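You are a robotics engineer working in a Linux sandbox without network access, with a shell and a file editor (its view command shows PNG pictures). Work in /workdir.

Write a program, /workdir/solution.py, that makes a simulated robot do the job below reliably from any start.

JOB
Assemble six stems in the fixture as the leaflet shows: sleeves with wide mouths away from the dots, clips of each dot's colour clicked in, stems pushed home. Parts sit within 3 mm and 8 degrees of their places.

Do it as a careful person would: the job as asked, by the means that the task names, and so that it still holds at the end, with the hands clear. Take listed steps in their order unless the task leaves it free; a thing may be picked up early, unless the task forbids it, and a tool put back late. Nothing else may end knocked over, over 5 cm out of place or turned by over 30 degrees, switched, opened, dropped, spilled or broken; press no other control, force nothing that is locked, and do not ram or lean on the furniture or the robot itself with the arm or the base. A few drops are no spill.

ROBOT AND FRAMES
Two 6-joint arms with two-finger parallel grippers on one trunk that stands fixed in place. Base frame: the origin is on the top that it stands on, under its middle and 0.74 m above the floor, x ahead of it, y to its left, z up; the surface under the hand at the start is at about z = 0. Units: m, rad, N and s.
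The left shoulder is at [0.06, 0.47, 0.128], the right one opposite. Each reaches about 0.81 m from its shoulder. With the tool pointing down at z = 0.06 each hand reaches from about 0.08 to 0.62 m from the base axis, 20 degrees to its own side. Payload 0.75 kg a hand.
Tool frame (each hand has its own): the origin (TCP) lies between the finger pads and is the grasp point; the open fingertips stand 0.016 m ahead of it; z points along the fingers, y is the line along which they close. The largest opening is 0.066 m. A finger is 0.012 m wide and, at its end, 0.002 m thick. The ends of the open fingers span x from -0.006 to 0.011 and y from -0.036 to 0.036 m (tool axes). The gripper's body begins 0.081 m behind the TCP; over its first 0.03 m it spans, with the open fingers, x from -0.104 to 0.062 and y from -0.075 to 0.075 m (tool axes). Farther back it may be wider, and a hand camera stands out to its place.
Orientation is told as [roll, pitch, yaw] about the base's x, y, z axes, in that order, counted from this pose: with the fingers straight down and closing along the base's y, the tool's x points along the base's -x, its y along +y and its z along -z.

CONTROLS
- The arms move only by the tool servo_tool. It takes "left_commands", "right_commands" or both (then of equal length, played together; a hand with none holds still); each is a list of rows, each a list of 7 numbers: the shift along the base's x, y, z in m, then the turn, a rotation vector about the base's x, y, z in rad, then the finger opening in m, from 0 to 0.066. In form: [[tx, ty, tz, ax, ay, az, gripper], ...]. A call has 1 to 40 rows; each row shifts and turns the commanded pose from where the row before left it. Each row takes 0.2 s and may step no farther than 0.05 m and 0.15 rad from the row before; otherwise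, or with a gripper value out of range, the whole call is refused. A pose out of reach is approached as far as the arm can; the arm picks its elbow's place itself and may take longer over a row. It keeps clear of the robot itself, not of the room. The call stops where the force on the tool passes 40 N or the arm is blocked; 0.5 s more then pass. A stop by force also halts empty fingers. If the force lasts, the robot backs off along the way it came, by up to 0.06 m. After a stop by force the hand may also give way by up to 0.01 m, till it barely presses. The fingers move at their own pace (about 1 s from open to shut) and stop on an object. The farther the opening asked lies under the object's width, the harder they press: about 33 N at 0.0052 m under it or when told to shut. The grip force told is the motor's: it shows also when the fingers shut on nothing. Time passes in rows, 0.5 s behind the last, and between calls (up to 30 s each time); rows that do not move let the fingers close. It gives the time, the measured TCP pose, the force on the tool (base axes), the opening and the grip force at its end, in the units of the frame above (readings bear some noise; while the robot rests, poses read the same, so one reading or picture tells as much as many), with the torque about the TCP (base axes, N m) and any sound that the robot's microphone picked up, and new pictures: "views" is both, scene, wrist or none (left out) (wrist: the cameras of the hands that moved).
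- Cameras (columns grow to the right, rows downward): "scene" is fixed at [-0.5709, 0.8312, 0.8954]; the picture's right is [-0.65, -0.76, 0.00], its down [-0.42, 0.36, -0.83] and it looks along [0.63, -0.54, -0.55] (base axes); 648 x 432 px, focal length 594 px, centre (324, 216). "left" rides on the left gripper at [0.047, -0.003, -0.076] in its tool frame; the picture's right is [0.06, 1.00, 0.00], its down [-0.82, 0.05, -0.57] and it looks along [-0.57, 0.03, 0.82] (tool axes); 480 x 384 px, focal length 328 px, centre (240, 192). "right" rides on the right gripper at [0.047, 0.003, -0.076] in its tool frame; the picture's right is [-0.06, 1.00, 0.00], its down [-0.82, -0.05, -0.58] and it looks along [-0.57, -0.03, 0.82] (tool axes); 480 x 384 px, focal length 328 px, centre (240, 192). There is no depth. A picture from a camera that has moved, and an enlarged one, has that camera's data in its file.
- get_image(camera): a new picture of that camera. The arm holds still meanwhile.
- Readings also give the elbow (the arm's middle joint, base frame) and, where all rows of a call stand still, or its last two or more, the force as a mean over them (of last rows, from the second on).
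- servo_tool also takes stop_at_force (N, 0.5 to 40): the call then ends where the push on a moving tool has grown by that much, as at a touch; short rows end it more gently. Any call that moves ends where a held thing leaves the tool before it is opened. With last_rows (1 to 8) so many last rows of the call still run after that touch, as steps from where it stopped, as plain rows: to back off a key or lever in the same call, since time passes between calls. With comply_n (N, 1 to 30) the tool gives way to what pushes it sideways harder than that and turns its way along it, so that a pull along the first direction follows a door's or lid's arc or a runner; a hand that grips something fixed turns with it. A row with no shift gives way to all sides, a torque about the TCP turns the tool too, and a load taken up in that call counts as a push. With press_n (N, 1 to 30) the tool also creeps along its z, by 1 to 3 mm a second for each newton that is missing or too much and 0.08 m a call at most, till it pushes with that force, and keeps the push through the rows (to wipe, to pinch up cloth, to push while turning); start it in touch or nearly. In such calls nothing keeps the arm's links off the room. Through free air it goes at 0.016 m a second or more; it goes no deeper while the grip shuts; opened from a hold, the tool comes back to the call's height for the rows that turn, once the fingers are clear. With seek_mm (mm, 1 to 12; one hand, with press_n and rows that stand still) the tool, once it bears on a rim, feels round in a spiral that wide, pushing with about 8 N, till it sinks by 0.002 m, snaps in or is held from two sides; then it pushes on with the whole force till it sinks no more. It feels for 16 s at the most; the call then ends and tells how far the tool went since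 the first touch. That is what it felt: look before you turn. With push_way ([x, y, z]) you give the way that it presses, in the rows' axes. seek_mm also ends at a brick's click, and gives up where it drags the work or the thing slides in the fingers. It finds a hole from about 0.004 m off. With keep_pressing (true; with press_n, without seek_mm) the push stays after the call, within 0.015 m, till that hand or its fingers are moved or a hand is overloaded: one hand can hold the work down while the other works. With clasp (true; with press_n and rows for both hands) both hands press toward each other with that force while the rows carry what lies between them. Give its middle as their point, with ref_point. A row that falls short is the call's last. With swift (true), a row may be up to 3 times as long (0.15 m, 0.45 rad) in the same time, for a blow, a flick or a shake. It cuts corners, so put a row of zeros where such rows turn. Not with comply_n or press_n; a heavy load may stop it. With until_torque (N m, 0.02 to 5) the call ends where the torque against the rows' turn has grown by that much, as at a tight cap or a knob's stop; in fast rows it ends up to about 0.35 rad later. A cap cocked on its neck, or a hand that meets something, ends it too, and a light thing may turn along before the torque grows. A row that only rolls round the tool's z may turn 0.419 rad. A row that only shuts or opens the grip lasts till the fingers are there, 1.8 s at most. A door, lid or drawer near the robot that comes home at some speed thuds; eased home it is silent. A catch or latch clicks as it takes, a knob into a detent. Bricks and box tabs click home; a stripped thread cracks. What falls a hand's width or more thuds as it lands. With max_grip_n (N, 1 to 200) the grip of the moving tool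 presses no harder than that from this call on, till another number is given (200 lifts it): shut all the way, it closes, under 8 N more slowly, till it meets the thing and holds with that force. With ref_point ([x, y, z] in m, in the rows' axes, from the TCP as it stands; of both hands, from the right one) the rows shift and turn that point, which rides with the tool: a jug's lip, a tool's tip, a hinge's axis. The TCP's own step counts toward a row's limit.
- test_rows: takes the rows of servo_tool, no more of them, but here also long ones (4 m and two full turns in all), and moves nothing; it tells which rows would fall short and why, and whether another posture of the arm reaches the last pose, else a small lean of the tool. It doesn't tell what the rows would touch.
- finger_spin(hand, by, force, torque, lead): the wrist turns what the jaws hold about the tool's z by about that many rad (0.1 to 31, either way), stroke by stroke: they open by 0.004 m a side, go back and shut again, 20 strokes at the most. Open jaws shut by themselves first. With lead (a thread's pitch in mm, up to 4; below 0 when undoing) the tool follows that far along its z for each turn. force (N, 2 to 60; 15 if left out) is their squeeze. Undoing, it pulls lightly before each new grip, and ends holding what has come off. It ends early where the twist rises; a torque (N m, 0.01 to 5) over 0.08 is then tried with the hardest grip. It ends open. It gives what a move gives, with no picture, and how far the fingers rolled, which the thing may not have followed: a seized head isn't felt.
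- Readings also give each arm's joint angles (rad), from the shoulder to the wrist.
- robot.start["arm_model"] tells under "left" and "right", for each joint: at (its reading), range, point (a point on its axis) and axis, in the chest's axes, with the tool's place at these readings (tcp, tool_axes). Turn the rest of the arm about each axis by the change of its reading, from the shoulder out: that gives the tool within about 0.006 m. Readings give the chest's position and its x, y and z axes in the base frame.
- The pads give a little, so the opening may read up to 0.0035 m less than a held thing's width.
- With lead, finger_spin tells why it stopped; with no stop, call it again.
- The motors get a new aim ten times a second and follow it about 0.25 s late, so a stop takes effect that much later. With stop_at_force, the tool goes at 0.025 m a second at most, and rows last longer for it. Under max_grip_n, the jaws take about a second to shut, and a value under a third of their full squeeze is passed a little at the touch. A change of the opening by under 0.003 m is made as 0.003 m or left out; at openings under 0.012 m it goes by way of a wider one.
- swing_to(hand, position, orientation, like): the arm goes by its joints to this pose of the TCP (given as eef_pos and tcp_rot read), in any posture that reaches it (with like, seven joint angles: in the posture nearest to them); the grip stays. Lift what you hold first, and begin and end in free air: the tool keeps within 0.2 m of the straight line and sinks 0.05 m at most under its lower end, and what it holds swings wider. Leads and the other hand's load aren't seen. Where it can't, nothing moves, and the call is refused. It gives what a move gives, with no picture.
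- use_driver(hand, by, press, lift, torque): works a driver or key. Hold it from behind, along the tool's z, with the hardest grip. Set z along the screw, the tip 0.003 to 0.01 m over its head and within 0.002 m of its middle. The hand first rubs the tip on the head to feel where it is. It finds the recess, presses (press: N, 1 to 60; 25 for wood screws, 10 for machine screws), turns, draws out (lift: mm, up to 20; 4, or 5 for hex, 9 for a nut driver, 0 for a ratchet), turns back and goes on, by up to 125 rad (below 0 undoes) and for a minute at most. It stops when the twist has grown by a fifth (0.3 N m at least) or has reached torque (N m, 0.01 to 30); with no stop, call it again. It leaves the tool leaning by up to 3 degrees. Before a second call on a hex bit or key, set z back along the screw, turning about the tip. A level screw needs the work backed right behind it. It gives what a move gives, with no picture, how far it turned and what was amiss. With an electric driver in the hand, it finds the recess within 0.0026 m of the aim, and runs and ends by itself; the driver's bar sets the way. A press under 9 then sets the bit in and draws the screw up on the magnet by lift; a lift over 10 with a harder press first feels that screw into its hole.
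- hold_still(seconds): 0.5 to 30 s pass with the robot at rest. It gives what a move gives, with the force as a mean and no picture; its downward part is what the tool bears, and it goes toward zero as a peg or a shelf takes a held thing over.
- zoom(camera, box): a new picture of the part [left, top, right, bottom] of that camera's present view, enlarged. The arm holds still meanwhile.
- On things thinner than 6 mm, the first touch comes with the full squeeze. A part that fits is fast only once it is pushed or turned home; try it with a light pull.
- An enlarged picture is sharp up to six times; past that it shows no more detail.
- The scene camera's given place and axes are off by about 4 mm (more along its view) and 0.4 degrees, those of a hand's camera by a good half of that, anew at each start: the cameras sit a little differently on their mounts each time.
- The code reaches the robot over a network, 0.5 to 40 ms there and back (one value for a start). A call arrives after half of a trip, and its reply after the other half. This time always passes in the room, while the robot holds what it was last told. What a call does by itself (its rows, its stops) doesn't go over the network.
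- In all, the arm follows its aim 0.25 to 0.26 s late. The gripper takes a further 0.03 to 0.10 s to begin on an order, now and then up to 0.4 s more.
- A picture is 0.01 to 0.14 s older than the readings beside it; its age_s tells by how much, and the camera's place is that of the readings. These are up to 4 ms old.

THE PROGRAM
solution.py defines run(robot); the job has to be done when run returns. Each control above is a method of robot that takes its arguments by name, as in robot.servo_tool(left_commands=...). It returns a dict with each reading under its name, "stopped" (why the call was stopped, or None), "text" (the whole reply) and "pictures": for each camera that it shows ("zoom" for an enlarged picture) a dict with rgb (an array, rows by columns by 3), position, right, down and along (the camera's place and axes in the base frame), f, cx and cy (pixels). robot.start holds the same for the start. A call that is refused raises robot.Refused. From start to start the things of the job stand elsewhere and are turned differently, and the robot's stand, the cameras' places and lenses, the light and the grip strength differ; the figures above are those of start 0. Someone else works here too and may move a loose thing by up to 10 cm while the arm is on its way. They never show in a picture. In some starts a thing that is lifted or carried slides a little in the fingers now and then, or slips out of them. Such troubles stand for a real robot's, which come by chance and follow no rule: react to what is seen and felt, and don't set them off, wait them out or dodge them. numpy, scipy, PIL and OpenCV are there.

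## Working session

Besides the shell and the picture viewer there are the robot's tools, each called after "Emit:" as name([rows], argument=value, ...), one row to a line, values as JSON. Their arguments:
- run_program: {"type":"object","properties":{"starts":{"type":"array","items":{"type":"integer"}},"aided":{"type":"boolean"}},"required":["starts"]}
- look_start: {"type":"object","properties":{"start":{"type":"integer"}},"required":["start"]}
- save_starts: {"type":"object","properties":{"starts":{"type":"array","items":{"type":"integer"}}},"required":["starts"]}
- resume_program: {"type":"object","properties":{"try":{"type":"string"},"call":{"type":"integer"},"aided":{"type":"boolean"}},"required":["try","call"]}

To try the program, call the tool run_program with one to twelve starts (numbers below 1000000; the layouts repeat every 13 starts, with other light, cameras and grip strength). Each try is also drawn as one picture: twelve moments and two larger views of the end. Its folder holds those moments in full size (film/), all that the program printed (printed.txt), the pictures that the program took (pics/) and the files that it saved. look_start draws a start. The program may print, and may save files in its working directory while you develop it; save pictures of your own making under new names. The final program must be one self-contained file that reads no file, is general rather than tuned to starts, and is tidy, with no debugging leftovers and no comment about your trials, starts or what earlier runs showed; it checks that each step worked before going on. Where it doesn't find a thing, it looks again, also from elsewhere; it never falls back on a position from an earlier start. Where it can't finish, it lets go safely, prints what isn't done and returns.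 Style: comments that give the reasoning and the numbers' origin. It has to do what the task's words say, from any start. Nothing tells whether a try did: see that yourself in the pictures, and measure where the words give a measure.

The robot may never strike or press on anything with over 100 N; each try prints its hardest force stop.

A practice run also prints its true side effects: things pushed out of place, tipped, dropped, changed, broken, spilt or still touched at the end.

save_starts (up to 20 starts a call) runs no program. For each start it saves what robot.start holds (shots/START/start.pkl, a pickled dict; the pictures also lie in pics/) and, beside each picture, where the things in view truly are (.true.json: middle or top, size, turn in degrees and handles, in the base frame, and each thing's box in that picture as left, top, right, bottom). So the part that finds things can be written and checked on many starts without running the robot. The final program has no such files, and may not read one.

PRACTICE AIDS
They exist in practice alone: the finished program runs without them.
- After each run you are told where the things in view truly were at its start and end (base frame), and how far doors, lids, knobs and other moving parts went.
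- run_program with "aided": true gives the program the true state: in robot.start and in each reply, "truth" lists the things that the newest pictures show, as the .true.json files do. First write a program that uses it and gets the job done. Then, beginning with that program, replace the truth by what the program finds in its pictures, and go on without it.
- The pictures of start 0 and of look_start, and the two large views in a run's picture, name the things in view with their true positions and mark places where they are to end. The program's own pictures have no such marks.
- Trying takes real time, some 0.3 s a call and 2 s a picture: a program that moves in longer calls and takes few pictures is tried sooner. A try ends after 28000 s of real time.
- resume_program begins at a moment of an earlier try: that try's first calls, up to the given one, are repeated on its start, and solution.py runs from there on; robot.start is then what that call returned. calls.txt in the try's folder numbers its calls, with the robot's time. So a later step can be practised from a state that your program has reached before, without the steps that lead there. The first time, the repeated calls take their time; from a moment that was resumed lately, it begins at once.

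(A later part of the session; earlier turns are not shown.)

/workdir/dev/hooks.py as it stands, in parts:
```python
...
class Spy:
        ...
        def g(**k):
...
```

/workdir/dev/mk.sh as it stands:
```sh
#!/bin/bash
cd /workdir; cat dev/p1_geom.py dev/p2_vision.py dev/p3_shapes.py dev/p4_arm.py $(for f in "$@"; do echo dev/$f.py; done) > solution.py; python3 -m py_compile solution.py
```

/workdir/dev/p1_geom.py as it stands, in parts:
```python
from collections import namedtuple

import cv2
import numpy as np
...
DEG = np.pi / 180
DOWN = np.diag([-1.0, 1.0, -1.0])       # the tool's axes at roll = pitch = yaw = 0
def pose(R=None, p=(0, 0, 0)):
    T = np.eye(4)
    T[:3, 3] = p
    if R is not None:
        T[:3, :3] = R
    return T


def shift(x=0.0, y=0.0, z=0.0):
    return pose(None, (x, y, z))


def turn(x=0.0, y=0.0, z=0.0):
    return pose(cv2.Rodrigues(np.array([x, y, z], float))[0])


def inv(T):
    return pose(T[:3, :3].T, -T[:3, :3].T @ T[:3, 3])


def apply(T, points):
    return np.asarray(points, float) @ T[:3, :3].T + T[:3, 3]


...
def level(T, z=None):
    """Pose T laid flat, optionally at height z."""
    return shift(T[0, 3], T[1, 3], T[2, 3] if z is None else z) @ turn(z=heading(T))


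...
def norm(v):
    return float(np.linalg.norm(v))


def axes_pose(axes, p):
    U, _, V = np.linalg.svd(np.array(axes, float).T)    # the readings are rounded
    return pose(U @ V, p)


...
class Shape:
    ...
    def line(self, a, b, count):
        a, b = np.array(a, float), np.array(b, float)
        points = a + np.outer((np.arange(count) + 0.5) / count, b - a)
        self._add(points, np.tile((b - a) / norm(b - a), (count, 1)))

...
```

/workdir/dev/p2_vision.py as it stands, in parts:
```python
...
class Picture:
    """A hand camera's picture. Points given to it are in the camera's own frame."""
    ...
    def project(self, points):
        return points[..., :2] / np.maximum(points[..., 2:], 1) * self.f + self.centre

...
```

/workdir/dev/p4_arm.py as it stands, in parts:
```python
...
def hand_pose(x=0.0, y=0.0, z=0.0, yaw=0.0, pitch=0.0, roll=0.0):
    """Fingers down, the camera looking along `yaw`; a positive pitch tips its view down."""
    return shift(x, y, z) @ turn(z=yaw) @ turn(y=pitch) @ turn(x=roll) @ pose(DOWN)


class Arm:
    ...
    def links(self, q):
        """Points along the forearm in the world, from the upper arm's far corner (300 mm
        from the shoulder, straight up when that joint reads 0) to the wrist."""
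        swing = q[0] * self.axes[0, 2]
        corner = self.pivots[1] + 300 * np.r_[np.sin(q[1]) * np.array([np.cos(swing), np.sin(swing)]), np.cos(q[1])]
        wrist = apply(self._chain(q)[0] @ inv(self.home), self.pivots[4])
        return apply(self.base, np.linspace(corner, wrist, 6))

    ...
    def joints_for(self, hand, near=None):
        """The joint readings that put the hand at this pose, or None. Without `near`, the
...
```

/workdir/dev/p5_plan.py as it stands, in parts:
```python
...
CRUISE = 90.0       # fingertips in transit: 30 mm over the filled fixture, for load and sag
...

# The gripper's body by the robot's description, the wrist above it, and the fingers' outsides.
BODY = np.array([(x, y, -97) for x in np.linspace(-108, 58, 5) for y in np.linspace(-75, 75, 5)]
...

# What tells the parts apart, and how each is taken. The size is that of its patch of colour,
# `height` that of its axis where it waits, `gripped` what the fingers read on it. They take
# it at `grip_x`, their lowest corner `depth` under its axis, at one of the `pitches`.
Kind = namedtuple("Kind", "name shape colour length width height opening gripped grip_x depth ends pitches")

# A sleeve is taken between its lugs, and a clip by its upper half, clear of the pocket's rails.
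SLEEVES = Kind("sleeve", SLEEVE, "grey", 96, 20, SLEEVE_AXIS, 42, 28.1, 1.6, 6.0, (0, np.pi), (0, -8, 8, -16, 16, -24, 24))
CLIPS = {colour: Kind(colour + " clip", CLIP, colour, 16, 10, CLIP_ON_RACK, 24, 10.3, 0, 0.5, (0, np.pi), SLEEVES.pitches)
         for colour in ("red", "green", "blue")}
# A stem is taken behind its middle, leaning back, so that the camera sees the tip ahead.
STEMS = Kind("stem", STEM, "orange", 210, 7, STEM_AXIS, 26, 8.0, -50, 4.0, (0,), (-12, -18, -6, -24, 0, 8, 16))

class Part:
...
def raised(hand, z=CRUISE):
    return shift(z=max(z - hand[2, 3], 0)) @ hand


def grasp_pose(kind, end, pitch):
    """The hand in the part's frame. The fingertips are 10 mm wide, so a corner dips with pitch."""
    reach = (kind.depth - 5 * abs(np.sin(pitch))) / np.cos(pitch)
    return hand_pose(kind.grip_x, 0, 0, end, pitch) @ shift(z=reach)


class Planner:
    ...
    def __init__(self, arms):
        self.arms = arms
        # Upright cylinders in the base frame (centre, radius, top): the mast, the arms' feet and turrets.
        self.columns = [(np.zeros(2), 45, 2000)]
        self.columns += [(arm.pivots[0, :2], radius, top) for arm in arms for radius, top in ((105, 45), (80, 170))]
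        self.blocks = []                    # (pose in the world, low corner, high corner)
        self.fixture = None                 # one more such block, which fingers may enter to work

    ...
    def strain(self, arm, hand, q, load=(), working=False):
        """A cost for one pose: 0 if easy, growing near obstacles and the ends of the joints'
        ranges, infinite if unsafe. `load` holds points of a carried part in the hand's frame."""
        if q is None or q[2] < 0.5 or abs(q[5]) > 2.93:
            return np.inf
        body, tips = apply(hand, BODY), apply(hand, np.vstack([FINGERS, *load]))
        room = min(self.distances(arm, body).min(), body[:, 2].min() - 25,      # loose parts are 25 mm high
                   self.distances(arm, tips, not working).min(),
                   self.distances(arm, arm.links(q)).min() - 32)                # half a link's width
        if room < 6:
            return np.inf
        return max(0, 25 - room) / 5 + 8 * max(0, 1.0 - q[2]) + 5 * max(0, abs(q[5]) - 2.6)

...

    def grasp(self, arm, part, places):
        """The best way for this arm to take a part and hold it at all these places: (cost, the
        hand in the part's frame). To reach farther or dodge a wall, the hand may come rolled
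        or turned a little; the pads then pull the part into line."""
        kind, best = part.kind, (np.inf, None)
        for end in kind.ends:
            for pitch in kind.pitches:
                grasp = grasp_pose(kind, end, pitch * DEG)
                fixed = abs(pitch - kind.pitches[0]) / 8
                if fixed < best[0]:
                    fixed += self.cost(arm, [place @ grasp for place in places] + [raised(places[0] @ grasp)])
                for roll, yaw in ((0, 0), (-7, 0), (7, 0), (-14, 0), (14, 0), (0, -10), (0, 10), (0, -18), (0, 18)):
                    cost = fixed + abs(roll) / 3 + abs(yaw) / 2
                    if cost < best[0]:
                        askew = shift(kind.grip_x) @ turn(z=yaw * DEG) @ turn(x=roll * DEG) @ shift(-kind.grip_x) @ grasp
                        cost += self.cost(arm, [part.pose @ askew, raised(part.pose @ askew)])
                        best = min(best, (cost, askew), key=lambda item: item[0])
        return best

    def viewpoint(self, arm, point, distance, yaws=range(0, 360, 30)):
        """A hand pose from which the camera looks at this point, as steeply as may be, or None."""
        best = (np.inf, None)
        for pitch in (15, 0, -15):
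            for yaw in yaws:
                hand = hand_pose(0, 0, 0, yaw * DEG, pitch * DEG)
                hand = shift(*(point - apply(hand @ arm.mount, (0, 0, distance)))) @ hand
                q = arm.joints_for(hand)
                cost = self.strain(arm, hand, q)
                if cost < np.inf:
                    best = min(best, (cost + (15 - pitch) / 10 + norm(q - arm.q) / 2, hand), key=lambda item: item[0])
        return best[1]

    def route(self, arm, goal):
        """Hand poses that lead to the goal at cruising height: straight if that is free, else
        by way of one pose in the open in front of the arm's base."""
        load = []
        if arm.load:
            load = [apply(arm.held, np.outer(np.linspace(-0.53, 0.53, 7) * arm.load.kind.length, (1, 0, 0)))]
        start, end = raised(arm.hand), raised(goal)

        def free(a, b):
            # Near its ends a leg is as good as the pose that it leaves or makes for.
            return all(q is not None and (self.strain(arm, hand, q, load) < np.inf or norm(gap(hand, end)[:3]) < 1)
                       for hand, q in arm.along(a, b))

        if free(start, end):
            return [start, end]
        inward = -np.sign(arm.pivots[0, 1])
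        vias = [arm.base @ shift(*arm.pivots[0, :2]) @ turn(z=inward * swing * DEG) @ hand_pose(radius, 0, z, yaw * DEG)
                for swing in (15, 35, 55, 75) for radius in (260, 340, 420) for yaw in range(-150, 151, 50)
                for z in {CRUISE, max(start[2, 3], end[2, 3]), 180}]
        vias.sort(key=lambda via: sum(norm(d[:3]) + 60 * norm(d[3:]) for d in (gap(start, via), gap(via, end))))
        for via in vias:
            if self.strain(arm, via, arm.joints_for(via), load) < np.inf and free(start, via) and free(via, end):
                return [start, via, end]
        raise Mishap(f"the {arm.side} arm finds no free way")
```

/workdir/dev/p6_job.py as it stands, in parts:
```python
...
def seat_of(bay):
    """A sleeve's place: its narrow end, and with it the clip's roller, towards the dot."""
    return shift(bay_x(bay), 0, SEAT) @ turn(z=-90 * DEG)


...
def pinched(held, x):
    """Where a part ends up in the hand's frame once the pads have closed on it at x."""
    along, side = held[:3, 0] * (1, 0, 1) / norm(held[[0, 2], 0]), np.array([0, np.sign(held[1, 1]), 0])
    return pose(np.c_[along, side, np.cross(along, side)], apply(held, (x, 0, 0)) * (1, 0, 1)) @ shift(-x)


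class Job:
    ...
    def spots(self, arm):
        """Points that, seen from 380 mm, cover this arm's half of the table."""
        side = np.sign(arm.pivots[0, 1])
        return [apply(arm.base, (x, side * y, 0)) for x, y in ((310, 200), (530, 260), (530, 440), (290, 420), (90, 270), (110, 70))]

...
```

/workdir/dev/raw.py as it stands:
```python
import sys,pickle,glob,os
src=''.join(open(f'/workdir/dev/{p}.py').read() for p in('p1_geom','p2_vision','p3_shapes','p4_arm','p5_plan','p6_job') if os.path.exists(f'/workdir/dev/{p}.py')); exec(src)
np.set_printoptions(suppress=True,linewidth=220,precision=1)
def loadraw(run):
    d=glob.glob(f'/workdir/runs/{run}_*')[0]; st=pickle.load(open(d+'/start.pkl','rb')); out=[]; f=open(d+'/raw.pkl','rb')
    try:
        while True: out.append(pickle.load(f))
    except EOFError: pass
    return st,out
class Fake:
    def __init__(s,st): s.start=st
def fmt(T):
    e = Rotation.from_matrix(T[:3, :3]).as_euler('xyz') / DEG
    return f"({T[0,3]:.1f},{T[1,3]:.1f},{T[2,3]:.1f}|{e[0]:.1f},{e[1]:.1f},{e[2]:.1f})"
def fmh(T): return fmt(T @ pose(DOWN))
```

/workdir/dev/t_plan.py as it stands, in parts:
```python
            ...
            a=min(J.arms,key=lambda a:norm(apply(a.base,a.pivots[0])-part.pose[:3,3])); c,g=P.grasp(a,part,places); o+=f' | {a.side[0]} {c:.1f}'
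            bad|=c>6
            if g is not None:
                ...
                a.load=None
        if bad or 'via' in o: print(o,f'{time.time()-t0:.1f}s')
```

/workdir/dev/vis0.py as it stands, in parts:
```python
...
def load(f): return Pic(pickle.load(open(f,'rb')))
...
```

```bash
cd /workdir && cat > dev/t_body.py <<'E'
from raw import *
ims=[]
def crop(im,c,r,k=4):
    x,y=int(c[0]),int(c[1]); im=cv2.copyMakeBorder(im,400*k,400*k,400*k,400*k,cv2.BORDER_CONSTANT); return im[(y-r+400)*k:(y+r+400)*k,(x-r+400)*k:(x+r+400)*k]
for i,h,what in((0,'right','h'),(2,'left','h'),(5,'left','h'),(7,'right','h'),(0,'right','b'),(2,'left','b'),(9,'left','b'),(5,'right','b')):
    st=pickle.load(open(f'shots/{i}/start.pkl','rb')); d=st['pictures']['scene']; P=Picture(d)
    C=axes_pose([d['right'],d['down'],d['along']],np.array(d['position'])*1000); a=Arm(Fake(st),h)
    im=(255*(P.rgb/255.)**.55).astype(np.uint8); im=cv2.resize(im,None,fx=4,fy=4,interpolation=cv2.INTER_CUBIC)
    pr=lambda p:((P.project(apply(inv(C),p))+.5)*4).astype(np.int32)
    if what=='h':
        for z,c in((-97,(255,0,0)),(-127,(0,255,0))): cv2.polylines(im,[pr(apply(a.hand,[(-108,-75,z),(-108,75,z),(58,75,z),(58,-75,z)]))],True,c)
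        cv2.polylines(im,[pr(apply(a.hand,[(0,0,0),(0,0,-215)]))],False,(255,255,0)); c=apply(a.hand,(0,0,-100))
    else:
        t=np.linspace(0,6.28,40)
        for r,z,c in((105,0,(255,0,0)),(105,45,(0,255,0)),(80,80,(0,0,255)),(60,128,(255,255,0))): cv2.polylines(im,[pr(np.c_[60+r*np.cos(t),a.pivots[0,1]+r*np.sin(t),0*t+z])],True,c)
        c=a.pivots[0]
    ims.append(cv2.resize(crop(im,P.project(apply(inv(C),c)),int(190*P.f/apply(inv(C),c)[2])),(450,450)))
cv2.imwrite('tmp/a.png',np.vstack([np.hstack(ims[i:i+4]) for i in range(0,8,4)])[...,::-1])
E
python3 dev/t_body.py
```

```text
(no output)
```

View /workdir/tmp/a.png

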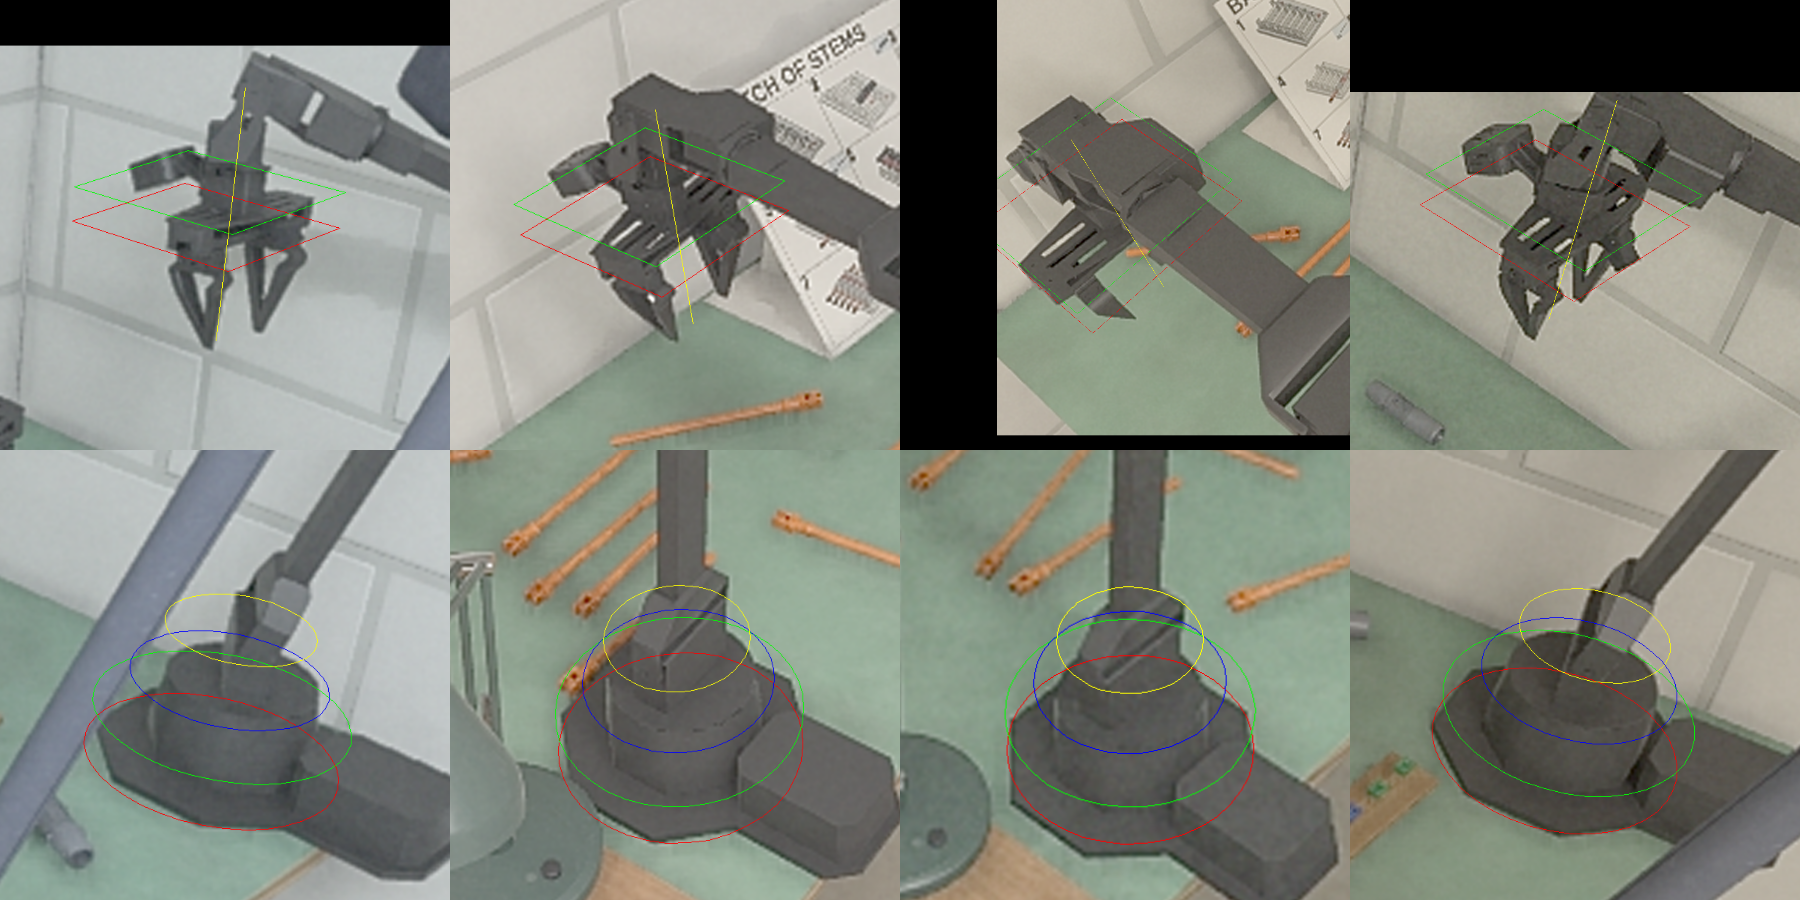

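```bash
cd /workdir && python3 - <<'E'
s=open('dev/p5_plan.py').read()
a=s.index("# The gripper's body by"); b=s.index("# What tells the parts apart")
s=s[:a]+'''# The outside of the hand is a cross: the fingers' rail, a bracket ahead and the camera behind.
BODY = np.array([(x, y, z) for x in (-30, 25) for y in (-75, -38, 0, 38, 75) for z in (-75, -115)]
                + [(x, y, z) for x, z in ((-108, -105), (-108, -150), (-70, -105), (58, -97)) for y in (-24, 24)]
                + [(x, y, z) for x in (-30, 30) for y in (-35, 35) for z in (-180, -235)], float)
FINGERS = np.array([(x, s * y, z) for x, y, z in ((0, 24, 0), (10, 36, -25), (14, 45, -44), (-23, 30, -50)) for s in (-1, 1)], float)

'''+s[b:]
s=s.replace("for radius, top in ((105, 45), (80, 170))]","for radius, top in ((100, 25), (88, 55), (75, 80), (55, 170))]")
s=s.replace("(0, -8, 8, -16, 16, -24, 24))","(0, -8, 8, -16, 16, -23, 23, -30, 30))")
s=s.replace('''    """The hand in the part's frame. The fingertips are 10 mm wide, so a corner dips with pitch."""
    reach = (kind.depth - 5 * abs(np.sin(pitch))) / np.cos(pitch)
    return hand_pose(kind.grip_x, 0, 0, end, pitch) @ shift(z=reach)''','''    """The hand in the part's frame. The fingertips are 10 mm wide, so a corner dips with pitch;
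    they are set so that the slanting pads stay centred on the spot."""
    ahead = -(2 + 1.5 * kind.depth) * np.sin(pitch)
    return shift(kind.grip_x) @ turn(z=end) @ hand_pose(ahead, 0, 5 * abs(np.sin(pitch)) - kind.depth, 0, pitch)''')
open('dev/p5_plan.py','w').write(s)
s=open('dev/t_plan.py').read()
s=s.replace("bad|=c>6","bad|=c>8").replace("if bad or 'via' in o:","if bad:")
open('dev/t_plan.py','w').write(s)
E
python3 dev/t_plan.py 0 1 2 3 4 5 6 7 8 9 10 11 12
```

```text
== 0 309 views ['......', '......'] ['....', '....'] True
stem   (-188.7,247.7,5.5|0.0,0.0,-117.1)        | l 6.6 [-7 16 -2] | l 6.9 [-7 16 -2] | l 8.2 [-15 -23   6] 0.8s
== 1 363 views ['......', '......'] ['....', '....'] True
sleeve (-286.9,-229.8,12.5|0.0,0.0,-79.5)       | r 1.4 [  0   8 180] | r 10.0 [-14   0   0] | r inf 0.8s
sleeve (93.3,-138.3,12.5|0.0,0.0,-9.5)          | r 0.7 [  0   0 180] | r 4.0 [  0  -8 180] | r 10.9 [  -8  -23 -177] 0.3s
sleeve (-112.4,-499.2,12.5|0.0,0.0,-119.5)      | r 0.0 [  0   0 180] | r 4.2 [  0  -8 180] | r inf 0.7s
== 2 312 views ['......', '......'] ['....', '....'] True
stem   (-139.2,381.1,5.5|0.0,0.0,-91.9)         | l inf | l inf | l inf 0.8s
== 3 363 views ['......', '......'] ['....', '....'] True
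stem   (-256.4,291.1,5.5|0.0,0.0,-112.1)        | l inf | l inf | l inf 0.8s
sleeve (274.1,-300.2,12.5|0.0,0.0,-16.1)        | r 8.3 [-14   8 178] | r inf | r inf 0.7s
== 4 316 views ['......', '......'] ['....', '....'] True
== 5 313 views ['......', '......'] ['....', '....'] True
clip   (-138.8,-242.5,20.0|0.0,0.0,-99.8)       | r 0.5 [  0   0 180] | r 2.0 [  0   0 180] | r 10.9 [ 15 -16 176] 0.6s
clip   (-151.6,-317.5,20.0|0.0,0.0,-99.8)       | r 5.8 [  0  16 180] | r 9.3 [ 16 -29 172] | r 9.3 [ 16 -29 172] 1.2s
clip   (-144.7,-279.5,20.0|0.0,0.0,-99.8)       | r 2.5 [  0   8 180] | r 6.5 [ 14   0 180] | r inf 0.9s
== 6 319 views ['......', '......'] ['....', '....'] True
sleeve (-222.8,-257.5,12.5|0.0,0.0,-104.1)      | r 3.0 [  0  16 180] | r 13.0 [14 -8 -2] | r inf 1.2s
sleeve (-235.3,-10.5,12.5|0.0,0.0,-95.1)        | r inf | r inf | r inf 1.0s
sleeve (280.0,-348.5,12.5|0.0,0.0,51.9)         | r 3.0 [  0   8 180] | r 6.1 [  7   0 180] | r 14.7 [ 15 -16 176] via 0.7s
== 7 309 views ['......', '......'] ['....', '....'] True
sleeve (123.5,-171.1,12.5|0.0,0.0,-63.9)        | r 1.9 [  0   8 180] | r 3.4 [0 0 0] | r 8.5 [ 7 16  2] 0.4s
== 8 326 views ['......', '......'] ['....', '....'] True
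== 9 350 views ['......', '......'] ['....', '....'] True
sleeve (83.3,-191.0,12.5|0.0,0.0,3.2)           | r 0.7 [  0   0 180] | r 4.1 [0 8 0] | r 8.8 [  0 -30 180] 0.3s
sleeve (144.0,-465.8,12.5|0.0,0.0,-59.8)        | r 0.0 [  0   0 180] | r 2.2 [  0 -16 180] | r 13.6 [ 16 -29 172] 0.4s
== 10 361 views ['......', '......'] ['....', '....'] True
sleeve (75.5,-160.2,12.5|0.0,0.0,161.0)         | r 0.7 [  0   0 180] | r 3.3 [0 8 0] | r 9.7 [  0 -23 180] 0.3s
== 11 324 views ['......', '......'] ['....', '....'] True
stem   (-184.3,343.0,5.5|0.0,0.0,-1.2)          | l inf | l inf | l inf 0.8s
== 12 362 views ['......', '......'] ['....', '....'] True
sleeve (-154.1,-456.1,12.5|0.0,0.0,-69.3)       | r 5.3 [  7   0 180] | r 6.0 [  0 -16 180] | r 14.9 [ 16 -29 172] 0.7s
sleeve (79.3,-182.3,12.5|0.0,0.0,38.7)          | r 1.6 [0 0 0] | r 4.6 [0 8 0] | r inf 0.3s
sleeve (151.4,-365.6,12.5|0.0,0.0,1.7)          | r 0.9 [0 0 0] | r 2.2 [ 0 16  0] | r 9.4 [ 0 30  0] via 0.3s
```

```bash
cd /workdir && cat > dev/t_body.py <<'E'
from raw import *
ims=[]
def crop(im,c,r,k=4):
    x,y=int(c[0]),int(c[1]); im=cv2.copyMakeBorder(im,400*k,400*k,400*k,400*k,cv2.BORDER_CONSTANT); return im[(y-r+400)*k:(y+r+400)*k,(x-r+400)*k:(x+r+400)*k]
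for i in (0,6,5,9):
    st=pickle.load(open(f'shots/{i}/start.pkl','rb')); d=st['pictures']['scene']; P=Picture(d)
    C=axes_pose([d['right'],d['down'],d['along']],np.array(d['position'])*1000)
    im=(255*(P.rgb/255.)**.55).astype(np.uint8); im=cv2.resize(im,None,fx=4,fy=4,interpolation=cv2.INTER_CUBIC)
    pr=lambda p:((P.project(apply(inv(C),p))+.5)*4).astype(np.int32)
    t=np.linspace(0,6.28,40)
    for r,z,c in((45,0,(255,0,0)),(45,60,(0,255,0)),(30,100,(0,0,255)),(20,160,(255,255,0)),(20,400,(255,255,0))): cv2.polylines(im,[pr(np.c_[r*np.cos(t),r*np.sin(t),0*t+z])],True,c)
    c=(0,0,200)
    ims.append(cv2.resize(crop(im,P.project(apply(inv(C),c)),int(250*P.f/apply(inv(C),c)[2])),(450,450)))
cv2.imwrite('tmp/a.png',np.hstack(ims)[...,::-1])
E
python3 dev/t_body.py
```

```text
(no output)
```

View /workdir/tmp/a.png

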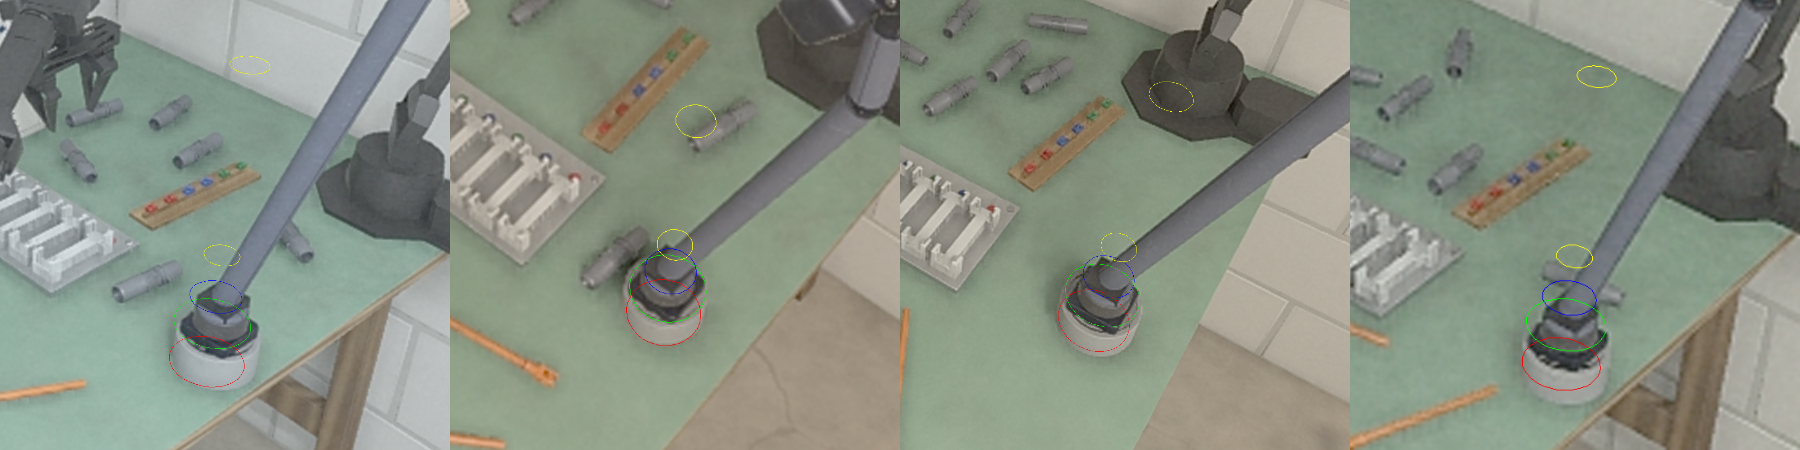

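```bash
cd /workdir && python3 - <<'E'
s=open('dev/p5_plan.py').read()
s=s.replace('''        self.columns = [(np.zeros(2), 45, 2000)]
''','''        self.columns = [((x, 0), radius, top) for x, radius, top in ((-10, 50, 65), (-10, 34, 135), (-25, 30, 250), (-70, 50, 2000))]
''')
s=s.replace("# Upright cylinders in the base frame (centre, radius, top): the mast, the arms' feet and turrets.","# Upright cylinders in the base frame (centre, radius, top): the mast, which leans back,\n        # and the arms' feet and turrets.")
s=s.replace("arm.links(q)).min() - 32) ","arm.links(q)).min() - 26) ")
s=s.replace('''Kind = namedtuple("Kind", "name shape colour length width height opening gripped grip_x depth ends pitches")''','''Kind = namedtuple("Kind", "name shape colour length width height opening gripped spots depth ends pitches")
Grasp = namedtuple("Grasp", "cost hand spot")      # the hand's pose in the part's frame''')
s=s.replace("it at `grip_x`, their","it at one of the `spots` along it, their")
s=s.replace("28.1, 1.6, 6.0","28.1, (1.6,), 6.0").replace("10.3, 0, 0.5","10.3, (0,), 0.5").replace("8.0, -50, 4.0","8.0, (-50, -30, -12), 4.0")
s=s.replace("def grasp_pose(kind, end, pitch):","def grasp_pose(kind, end, pitch):").replace('''"""The hand in the part's frame. The fingertips''','''"""The hand, from the spot where it takes the part. The fingertips''').replace("return shift(kind.grip_x) @ turn(z=end) @","return turn(z=end) @")
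a=s.index("    def grasp(self"); b=s.index("    def viewpoint")
s=s[:a]+'''    def above(self, arm, hand):
        """Where a vertical approach to this pose begins. That is at cruising height, but lower
        where the arm would be at full stretch or would lean back against the wall."""
        heights = [z for z in (CRUISE, 72, 55) if z > hand[2, 3] + 28] or [max(hand[2, 3], CRUISE)]
        costs = [self.cost(arm, [raised(hand, z)]) + (CRUISE - z) / 12 for z in heights]
        return raised(hand, heights[np.argmin(costs)])

    def grasp(self, arm, part, places):
        """The best way for this arm to take a part and hold it at all these places. To reach
        farther or dodge something, the hand may come rolled or turned; the pads then pull the
        part into line."""
        kind, best = part.kind, Grasp(np.inf, None, None)
        for spot, end, pitch in product(kind.spots, kind.ends, kind.pitches):
            hand = grasp_pose(kind, end, pitch * DEG)
            fixed = abs(pitch - kind.pitches[0]) / 8 + abs(spot - kind.spots[0]) / 8
            if fixed < best.cost:
                fixed += self.cost(arm, [place @ shift(spot) @ hand for place in places])
            for roll, yaw in [(0, 0)] + [(s * a, s * b) for a, b in ((7, 0), (14, 0), (0, 10), (20, 0), (0, 18)) for s in (-1, 1)]:
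                cost = fixed + abs(roll) / 3 + abs(yaw) / 2
                askew = shift(spot) @ turn(z=yaw * DEG) @ turn(x=roll * DEG) @ hand
                if cost < best.cost and cost + self.cost(arm, [part.pose @ askew]) < best.cost:
                    over = self.above(arm, part.pose @ askew)
                    cost += self.cost(arm, [part.pose @ askew, over]) + (CRUISE - over[2, 3]) / 12
                    best = min(best, Grasp(cost, askew, spot), key=lambda grasp: grasp.cost)
        return best

'''+s[b:]
s=s.replace("start, end = raised(arm.hand), raised(goal)","start, end = arm.hand if arm.hand[2, 3] > 50 and self.strain(arm, arm.hand, arm.q, load) < np.inf else self.above(arm, arm.hand), self.above(arm, goal) if goal[2, 3] < 50 else goal")
s=s.replace("for z in {CRUISE, max(start[2, 3], end[2, 3]), 180}]","for z in (60, CRUISE, 180)]")
open('dev/p5_plan.py','w').write(s)
s=open('dev/p1_geom.py').read()
s=s.replace("from collections import namedtuple\n","from collections import namedtuple\nfrom itertools import product\n")
open('dev/p1_geom.py','w').write(s)
E
cat > dev/t_plan.py <<'E'
from raw import *
import json,time
FL=pickle.load(open('tmp/fl.pkl','rb'))
def setup(i):
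    st=pickle.load(open(f'shots/{i}/start.pkl','rb')); F,Lf=FL[i]; J=Job(Fake(st)); T={}
    for c in['scene','left','right']:
        for t in json.load(open(f'shots/{i}/pics/000_{c}.true.json'))['things']: T[(t['name'],tuple(t['centre']))]=t
    for a in J.arms: a.base=inv(F)
    P=J.plan; P.fixture=(np.eye(4),(-150,-100,0),(150,68,60)); P.blocks=[(Lf@turn(y=30*DEG),(0,-210,0),(60,210,304)),(shift(365),(0,-2000,0),(500,2000,2000))]
    parts=[]; W=lambda t,h:level(inv(F)@shift(*np.array(t['centre'])*1000)@turn(z=t['yaw']*DEG),h); rack=None
    for t in T.values():
        n=t['name'].split()[-1]; kind=dict(sleeve=SLEEVES,stem=STEMS).get(n)
        if kind: parts.append(Part(kind,W(t,kind.height)))
        elif n=='rack': rack=W(t,20)
    cl=sorted([t for t in T.values() if t['name'].endswith('clip')],key=lambda t:-t['centre'][1])
    if rack is None: rack=W(cl[0],20)@shift(95 if 'red' in cl[0]['name'] else 19)
    parts+=[Part(CLIPS[c],rack@shift(x)) for c,x in zip('red red blue blue green green'.split(),range(-95,96,38))]
    return J,parts
def places_for(kind,bay):
    S=seat_of(bay); return [S,shift(z=28)@S] if kind is SLEEVES else [S@shift(-23,0,1),S@shift(-183,0,1),S@shift(-60,0,35)] if kind is STEMS else [S@shift(3,0,12.5),S@shift(3,0,33)]
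if __name__=='__main__':
  for i in map(int,sys.argv[1:]):
    J,parts=setup(i); P=J.plan; print('==',i,len(parts))
    for part in parts:
        kind=part.kind; o=f'{kind.name:10} {fmt(part.pose):36}'; t0=time.time(); bad=False
        for bay in(0,3,5):
            places=places_for(kind,bay)
            a=min(J.arms,key=lambda a:norm(apply(a.base,a.pivots[0])-part.pose[:3,3])); c,g,spot=P.grasp(a,part,places); o+=f' | {a.side[0]} {c:.1f}'
            bad|=c>10
            if g is not None:
                o+=f' {spot} '+str((Rotation.from_matrix(g[:3,:3]@DOWN).as_euler('xyz')/DEG).round().astype(int))
                a.q=a.joints_for(P.above(a,part.pose@g)); a.load=part; a.held=pinched(inv(g),spot)
                try: r=P.route(a,places[-1]@inv(a.held)); o+=' via' if len(r)>2 else ''
                except Mishap: o+=' NOWAY'; bad=True
                a.load=None
        if bad: print(o,f'{time.time()-t0:.1f}s')
E
python3 dev/t_plan.py 0 1 2 3 4 5 6 7 8 9 10 11 12
```

```text
== 0 18
== 1 18
sleeve     (-286.9,-229.8,12.5|0.0,0.0,-79.5)   | r 1.0 1.6 [  0   8 180] | r 6.2 1.6 [  0   0 180] via | r 18.0 1.6 [-22  22  -8] via 1.4s
sleeve     (93.3,-138.3,12.5|0.0,0.0,-9.5)      | r 0.7 1.6 [  0   0 180] | r 3.3 1.6 [0 0 0] | r 10.1 1.6 [  -8  -23 -177] 0.3s
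sleeve     (-112.4,-499.2,12.5|0.0,0.0,-119.5)  | r 0.0 1.6 [  0   0 180] | r 3.3 1.6 [  0   0 180] | r inf 0.7sTraceback (most recent call last):
  File "/workdir/dev/t_plan.py", line 23, in <module>
    J,parts=setup(i); P=J.plan; print('==',i,len(parts))
            ~~~~~^^^
  File "/workdir/dev/t_plan.py", line 16, in setup
    if rack is None: rack=W(cl[0],20)@shift(95 if 'red' in cl[0]['name'] else 19)
                            ~~^^^
IndexError: list index out of range
```

```bash
cd /workdir && sed -i "s/elif n=='rack': rack/elif t['name'].startswith('cli'): rack/" dev/t_plan.py && python3 dev/t_plan.py 2 3 4 5 6 7 8 9 10 11 12
```

```text
== 2 18
stem       (-139.2,381.1,5.5|0.0,0.0,-91.9)     | l 12.8 -30 [-20 -11   4] | l 12.8 -30 [-20 -11   4] | l 12.8 -30 [-20 -11   4] 2.4s
== 3 18
sleeve     (274.1,-300.2,12.5|0.0,0.0,-16.1)    | r 7.9 1.6 [-14   8 178] | r 13.4 1.6 [-20   0 180] via | r inf 1.0s
red clip   (-236.2,-237.3,20.0|0.0,0.0,-70.1)   | r 1.1 0 [  0   8 180] | r 5.4 0 [-7  0  0] | r 10.4 0 [-16  29  -8] 1.0s
green clip (-197.5,-344.6,20.0|0.0,0.0,-70.1)   | r 6.4 0 [  7 -16 178] | r 6.4 0 [  7 -16 178] | r 11.4 0 [-8 23 -3] 1.3s
green clip (-184.6,-380.3,20.0|0.0,0.0,-70.1)   | r 4.4 0 [  7  -8 179] | r 4.8 0 [0 8 0] | r 11.4 0 [-8 23 -3] 0.9s
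== 4 18
== 5 18
== 6 18
sleeve     (-222.8,-257.5,12.5|0.0,0.0,-104.1)  | r 2.5 1.6 [  0  16 180] | r 6.1 1.6 [  0   8 180] via | r inf 2.7s
sleeve     (-235.3,-10.5,12.5|0.0,0.0,-95.1)    | r 12.2 1.6 [-16  29  -8] | r 12.2 1.6 [-16  29  -8] | r 12.2 1.6 [-16  29  -8] 1.4s
sleeve     (280.0,-348.5,12.5|0.0,0.0,51.9)     | r 3.0 1.6 [  0   8 180] | r 5.5 1.6 [  7   0 180] | r 13.8 1.6 [ 21 -15 174] via 1.0s
== 7 18
== 8 18
== 9 18
== 10 18
green clip (-180.6,-351.2,20.0|0.0,0.0,-80.0)   | r 4.5 0 [  7  -8 179] | r 4.9 0 [-7  8 -1] | r 10.7 0 [-8 23 -3] 1.0s
green clip (-174.1,-388.7,20.0|0.0,0.0,-80.0)   | r 3.6 0 [  7   0 180] | r 4.4 0 [0 8 0] | r 10.7 0 [-8 23 -3] 0.7s
== 11 18
stem       (-184.3,343.0,5.5|0.0,0.0,-1.2)      | l 16.7 -12 [ 7 16  2] | l 17.5 -30 [15 16  4] | l 22.1 -12 [20  0  0] via 3.7s
== 12 18
sleeve     (-154.1,-456.1,12.5|0.0,0.0,-69.3)   | r 5.3 1.6 [  7   0 180] | r 5.5 1.6 [  0 -16 180] | r 14.3 1.6 [ 16 -29 172] 0.7s
sleeve     (79.3,-182.3,12.5|0.0,0.0,38.7)      | r 1.6 1.6 [0 0 0] | r 4.0 1.6 [0 8 0] | r inf 0.4s
blue clip  (-222.5,-226.6,20.0|0.0,0.0,-73.3)   | r 0.0 0 [  0   0 180] | r 5.5 0 [  7  -8 179] | r 10.7 0 [-16  29  -8] 0.9s
blue clip  (-211.5,-263.0,20.0|0.0,0.0,-73.3)   | r 2.5 0 [  0   8 180] | r 7.4 0 [-14   8  -2] | r 10.8 0 [-16  29  -8] 1.1s
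```

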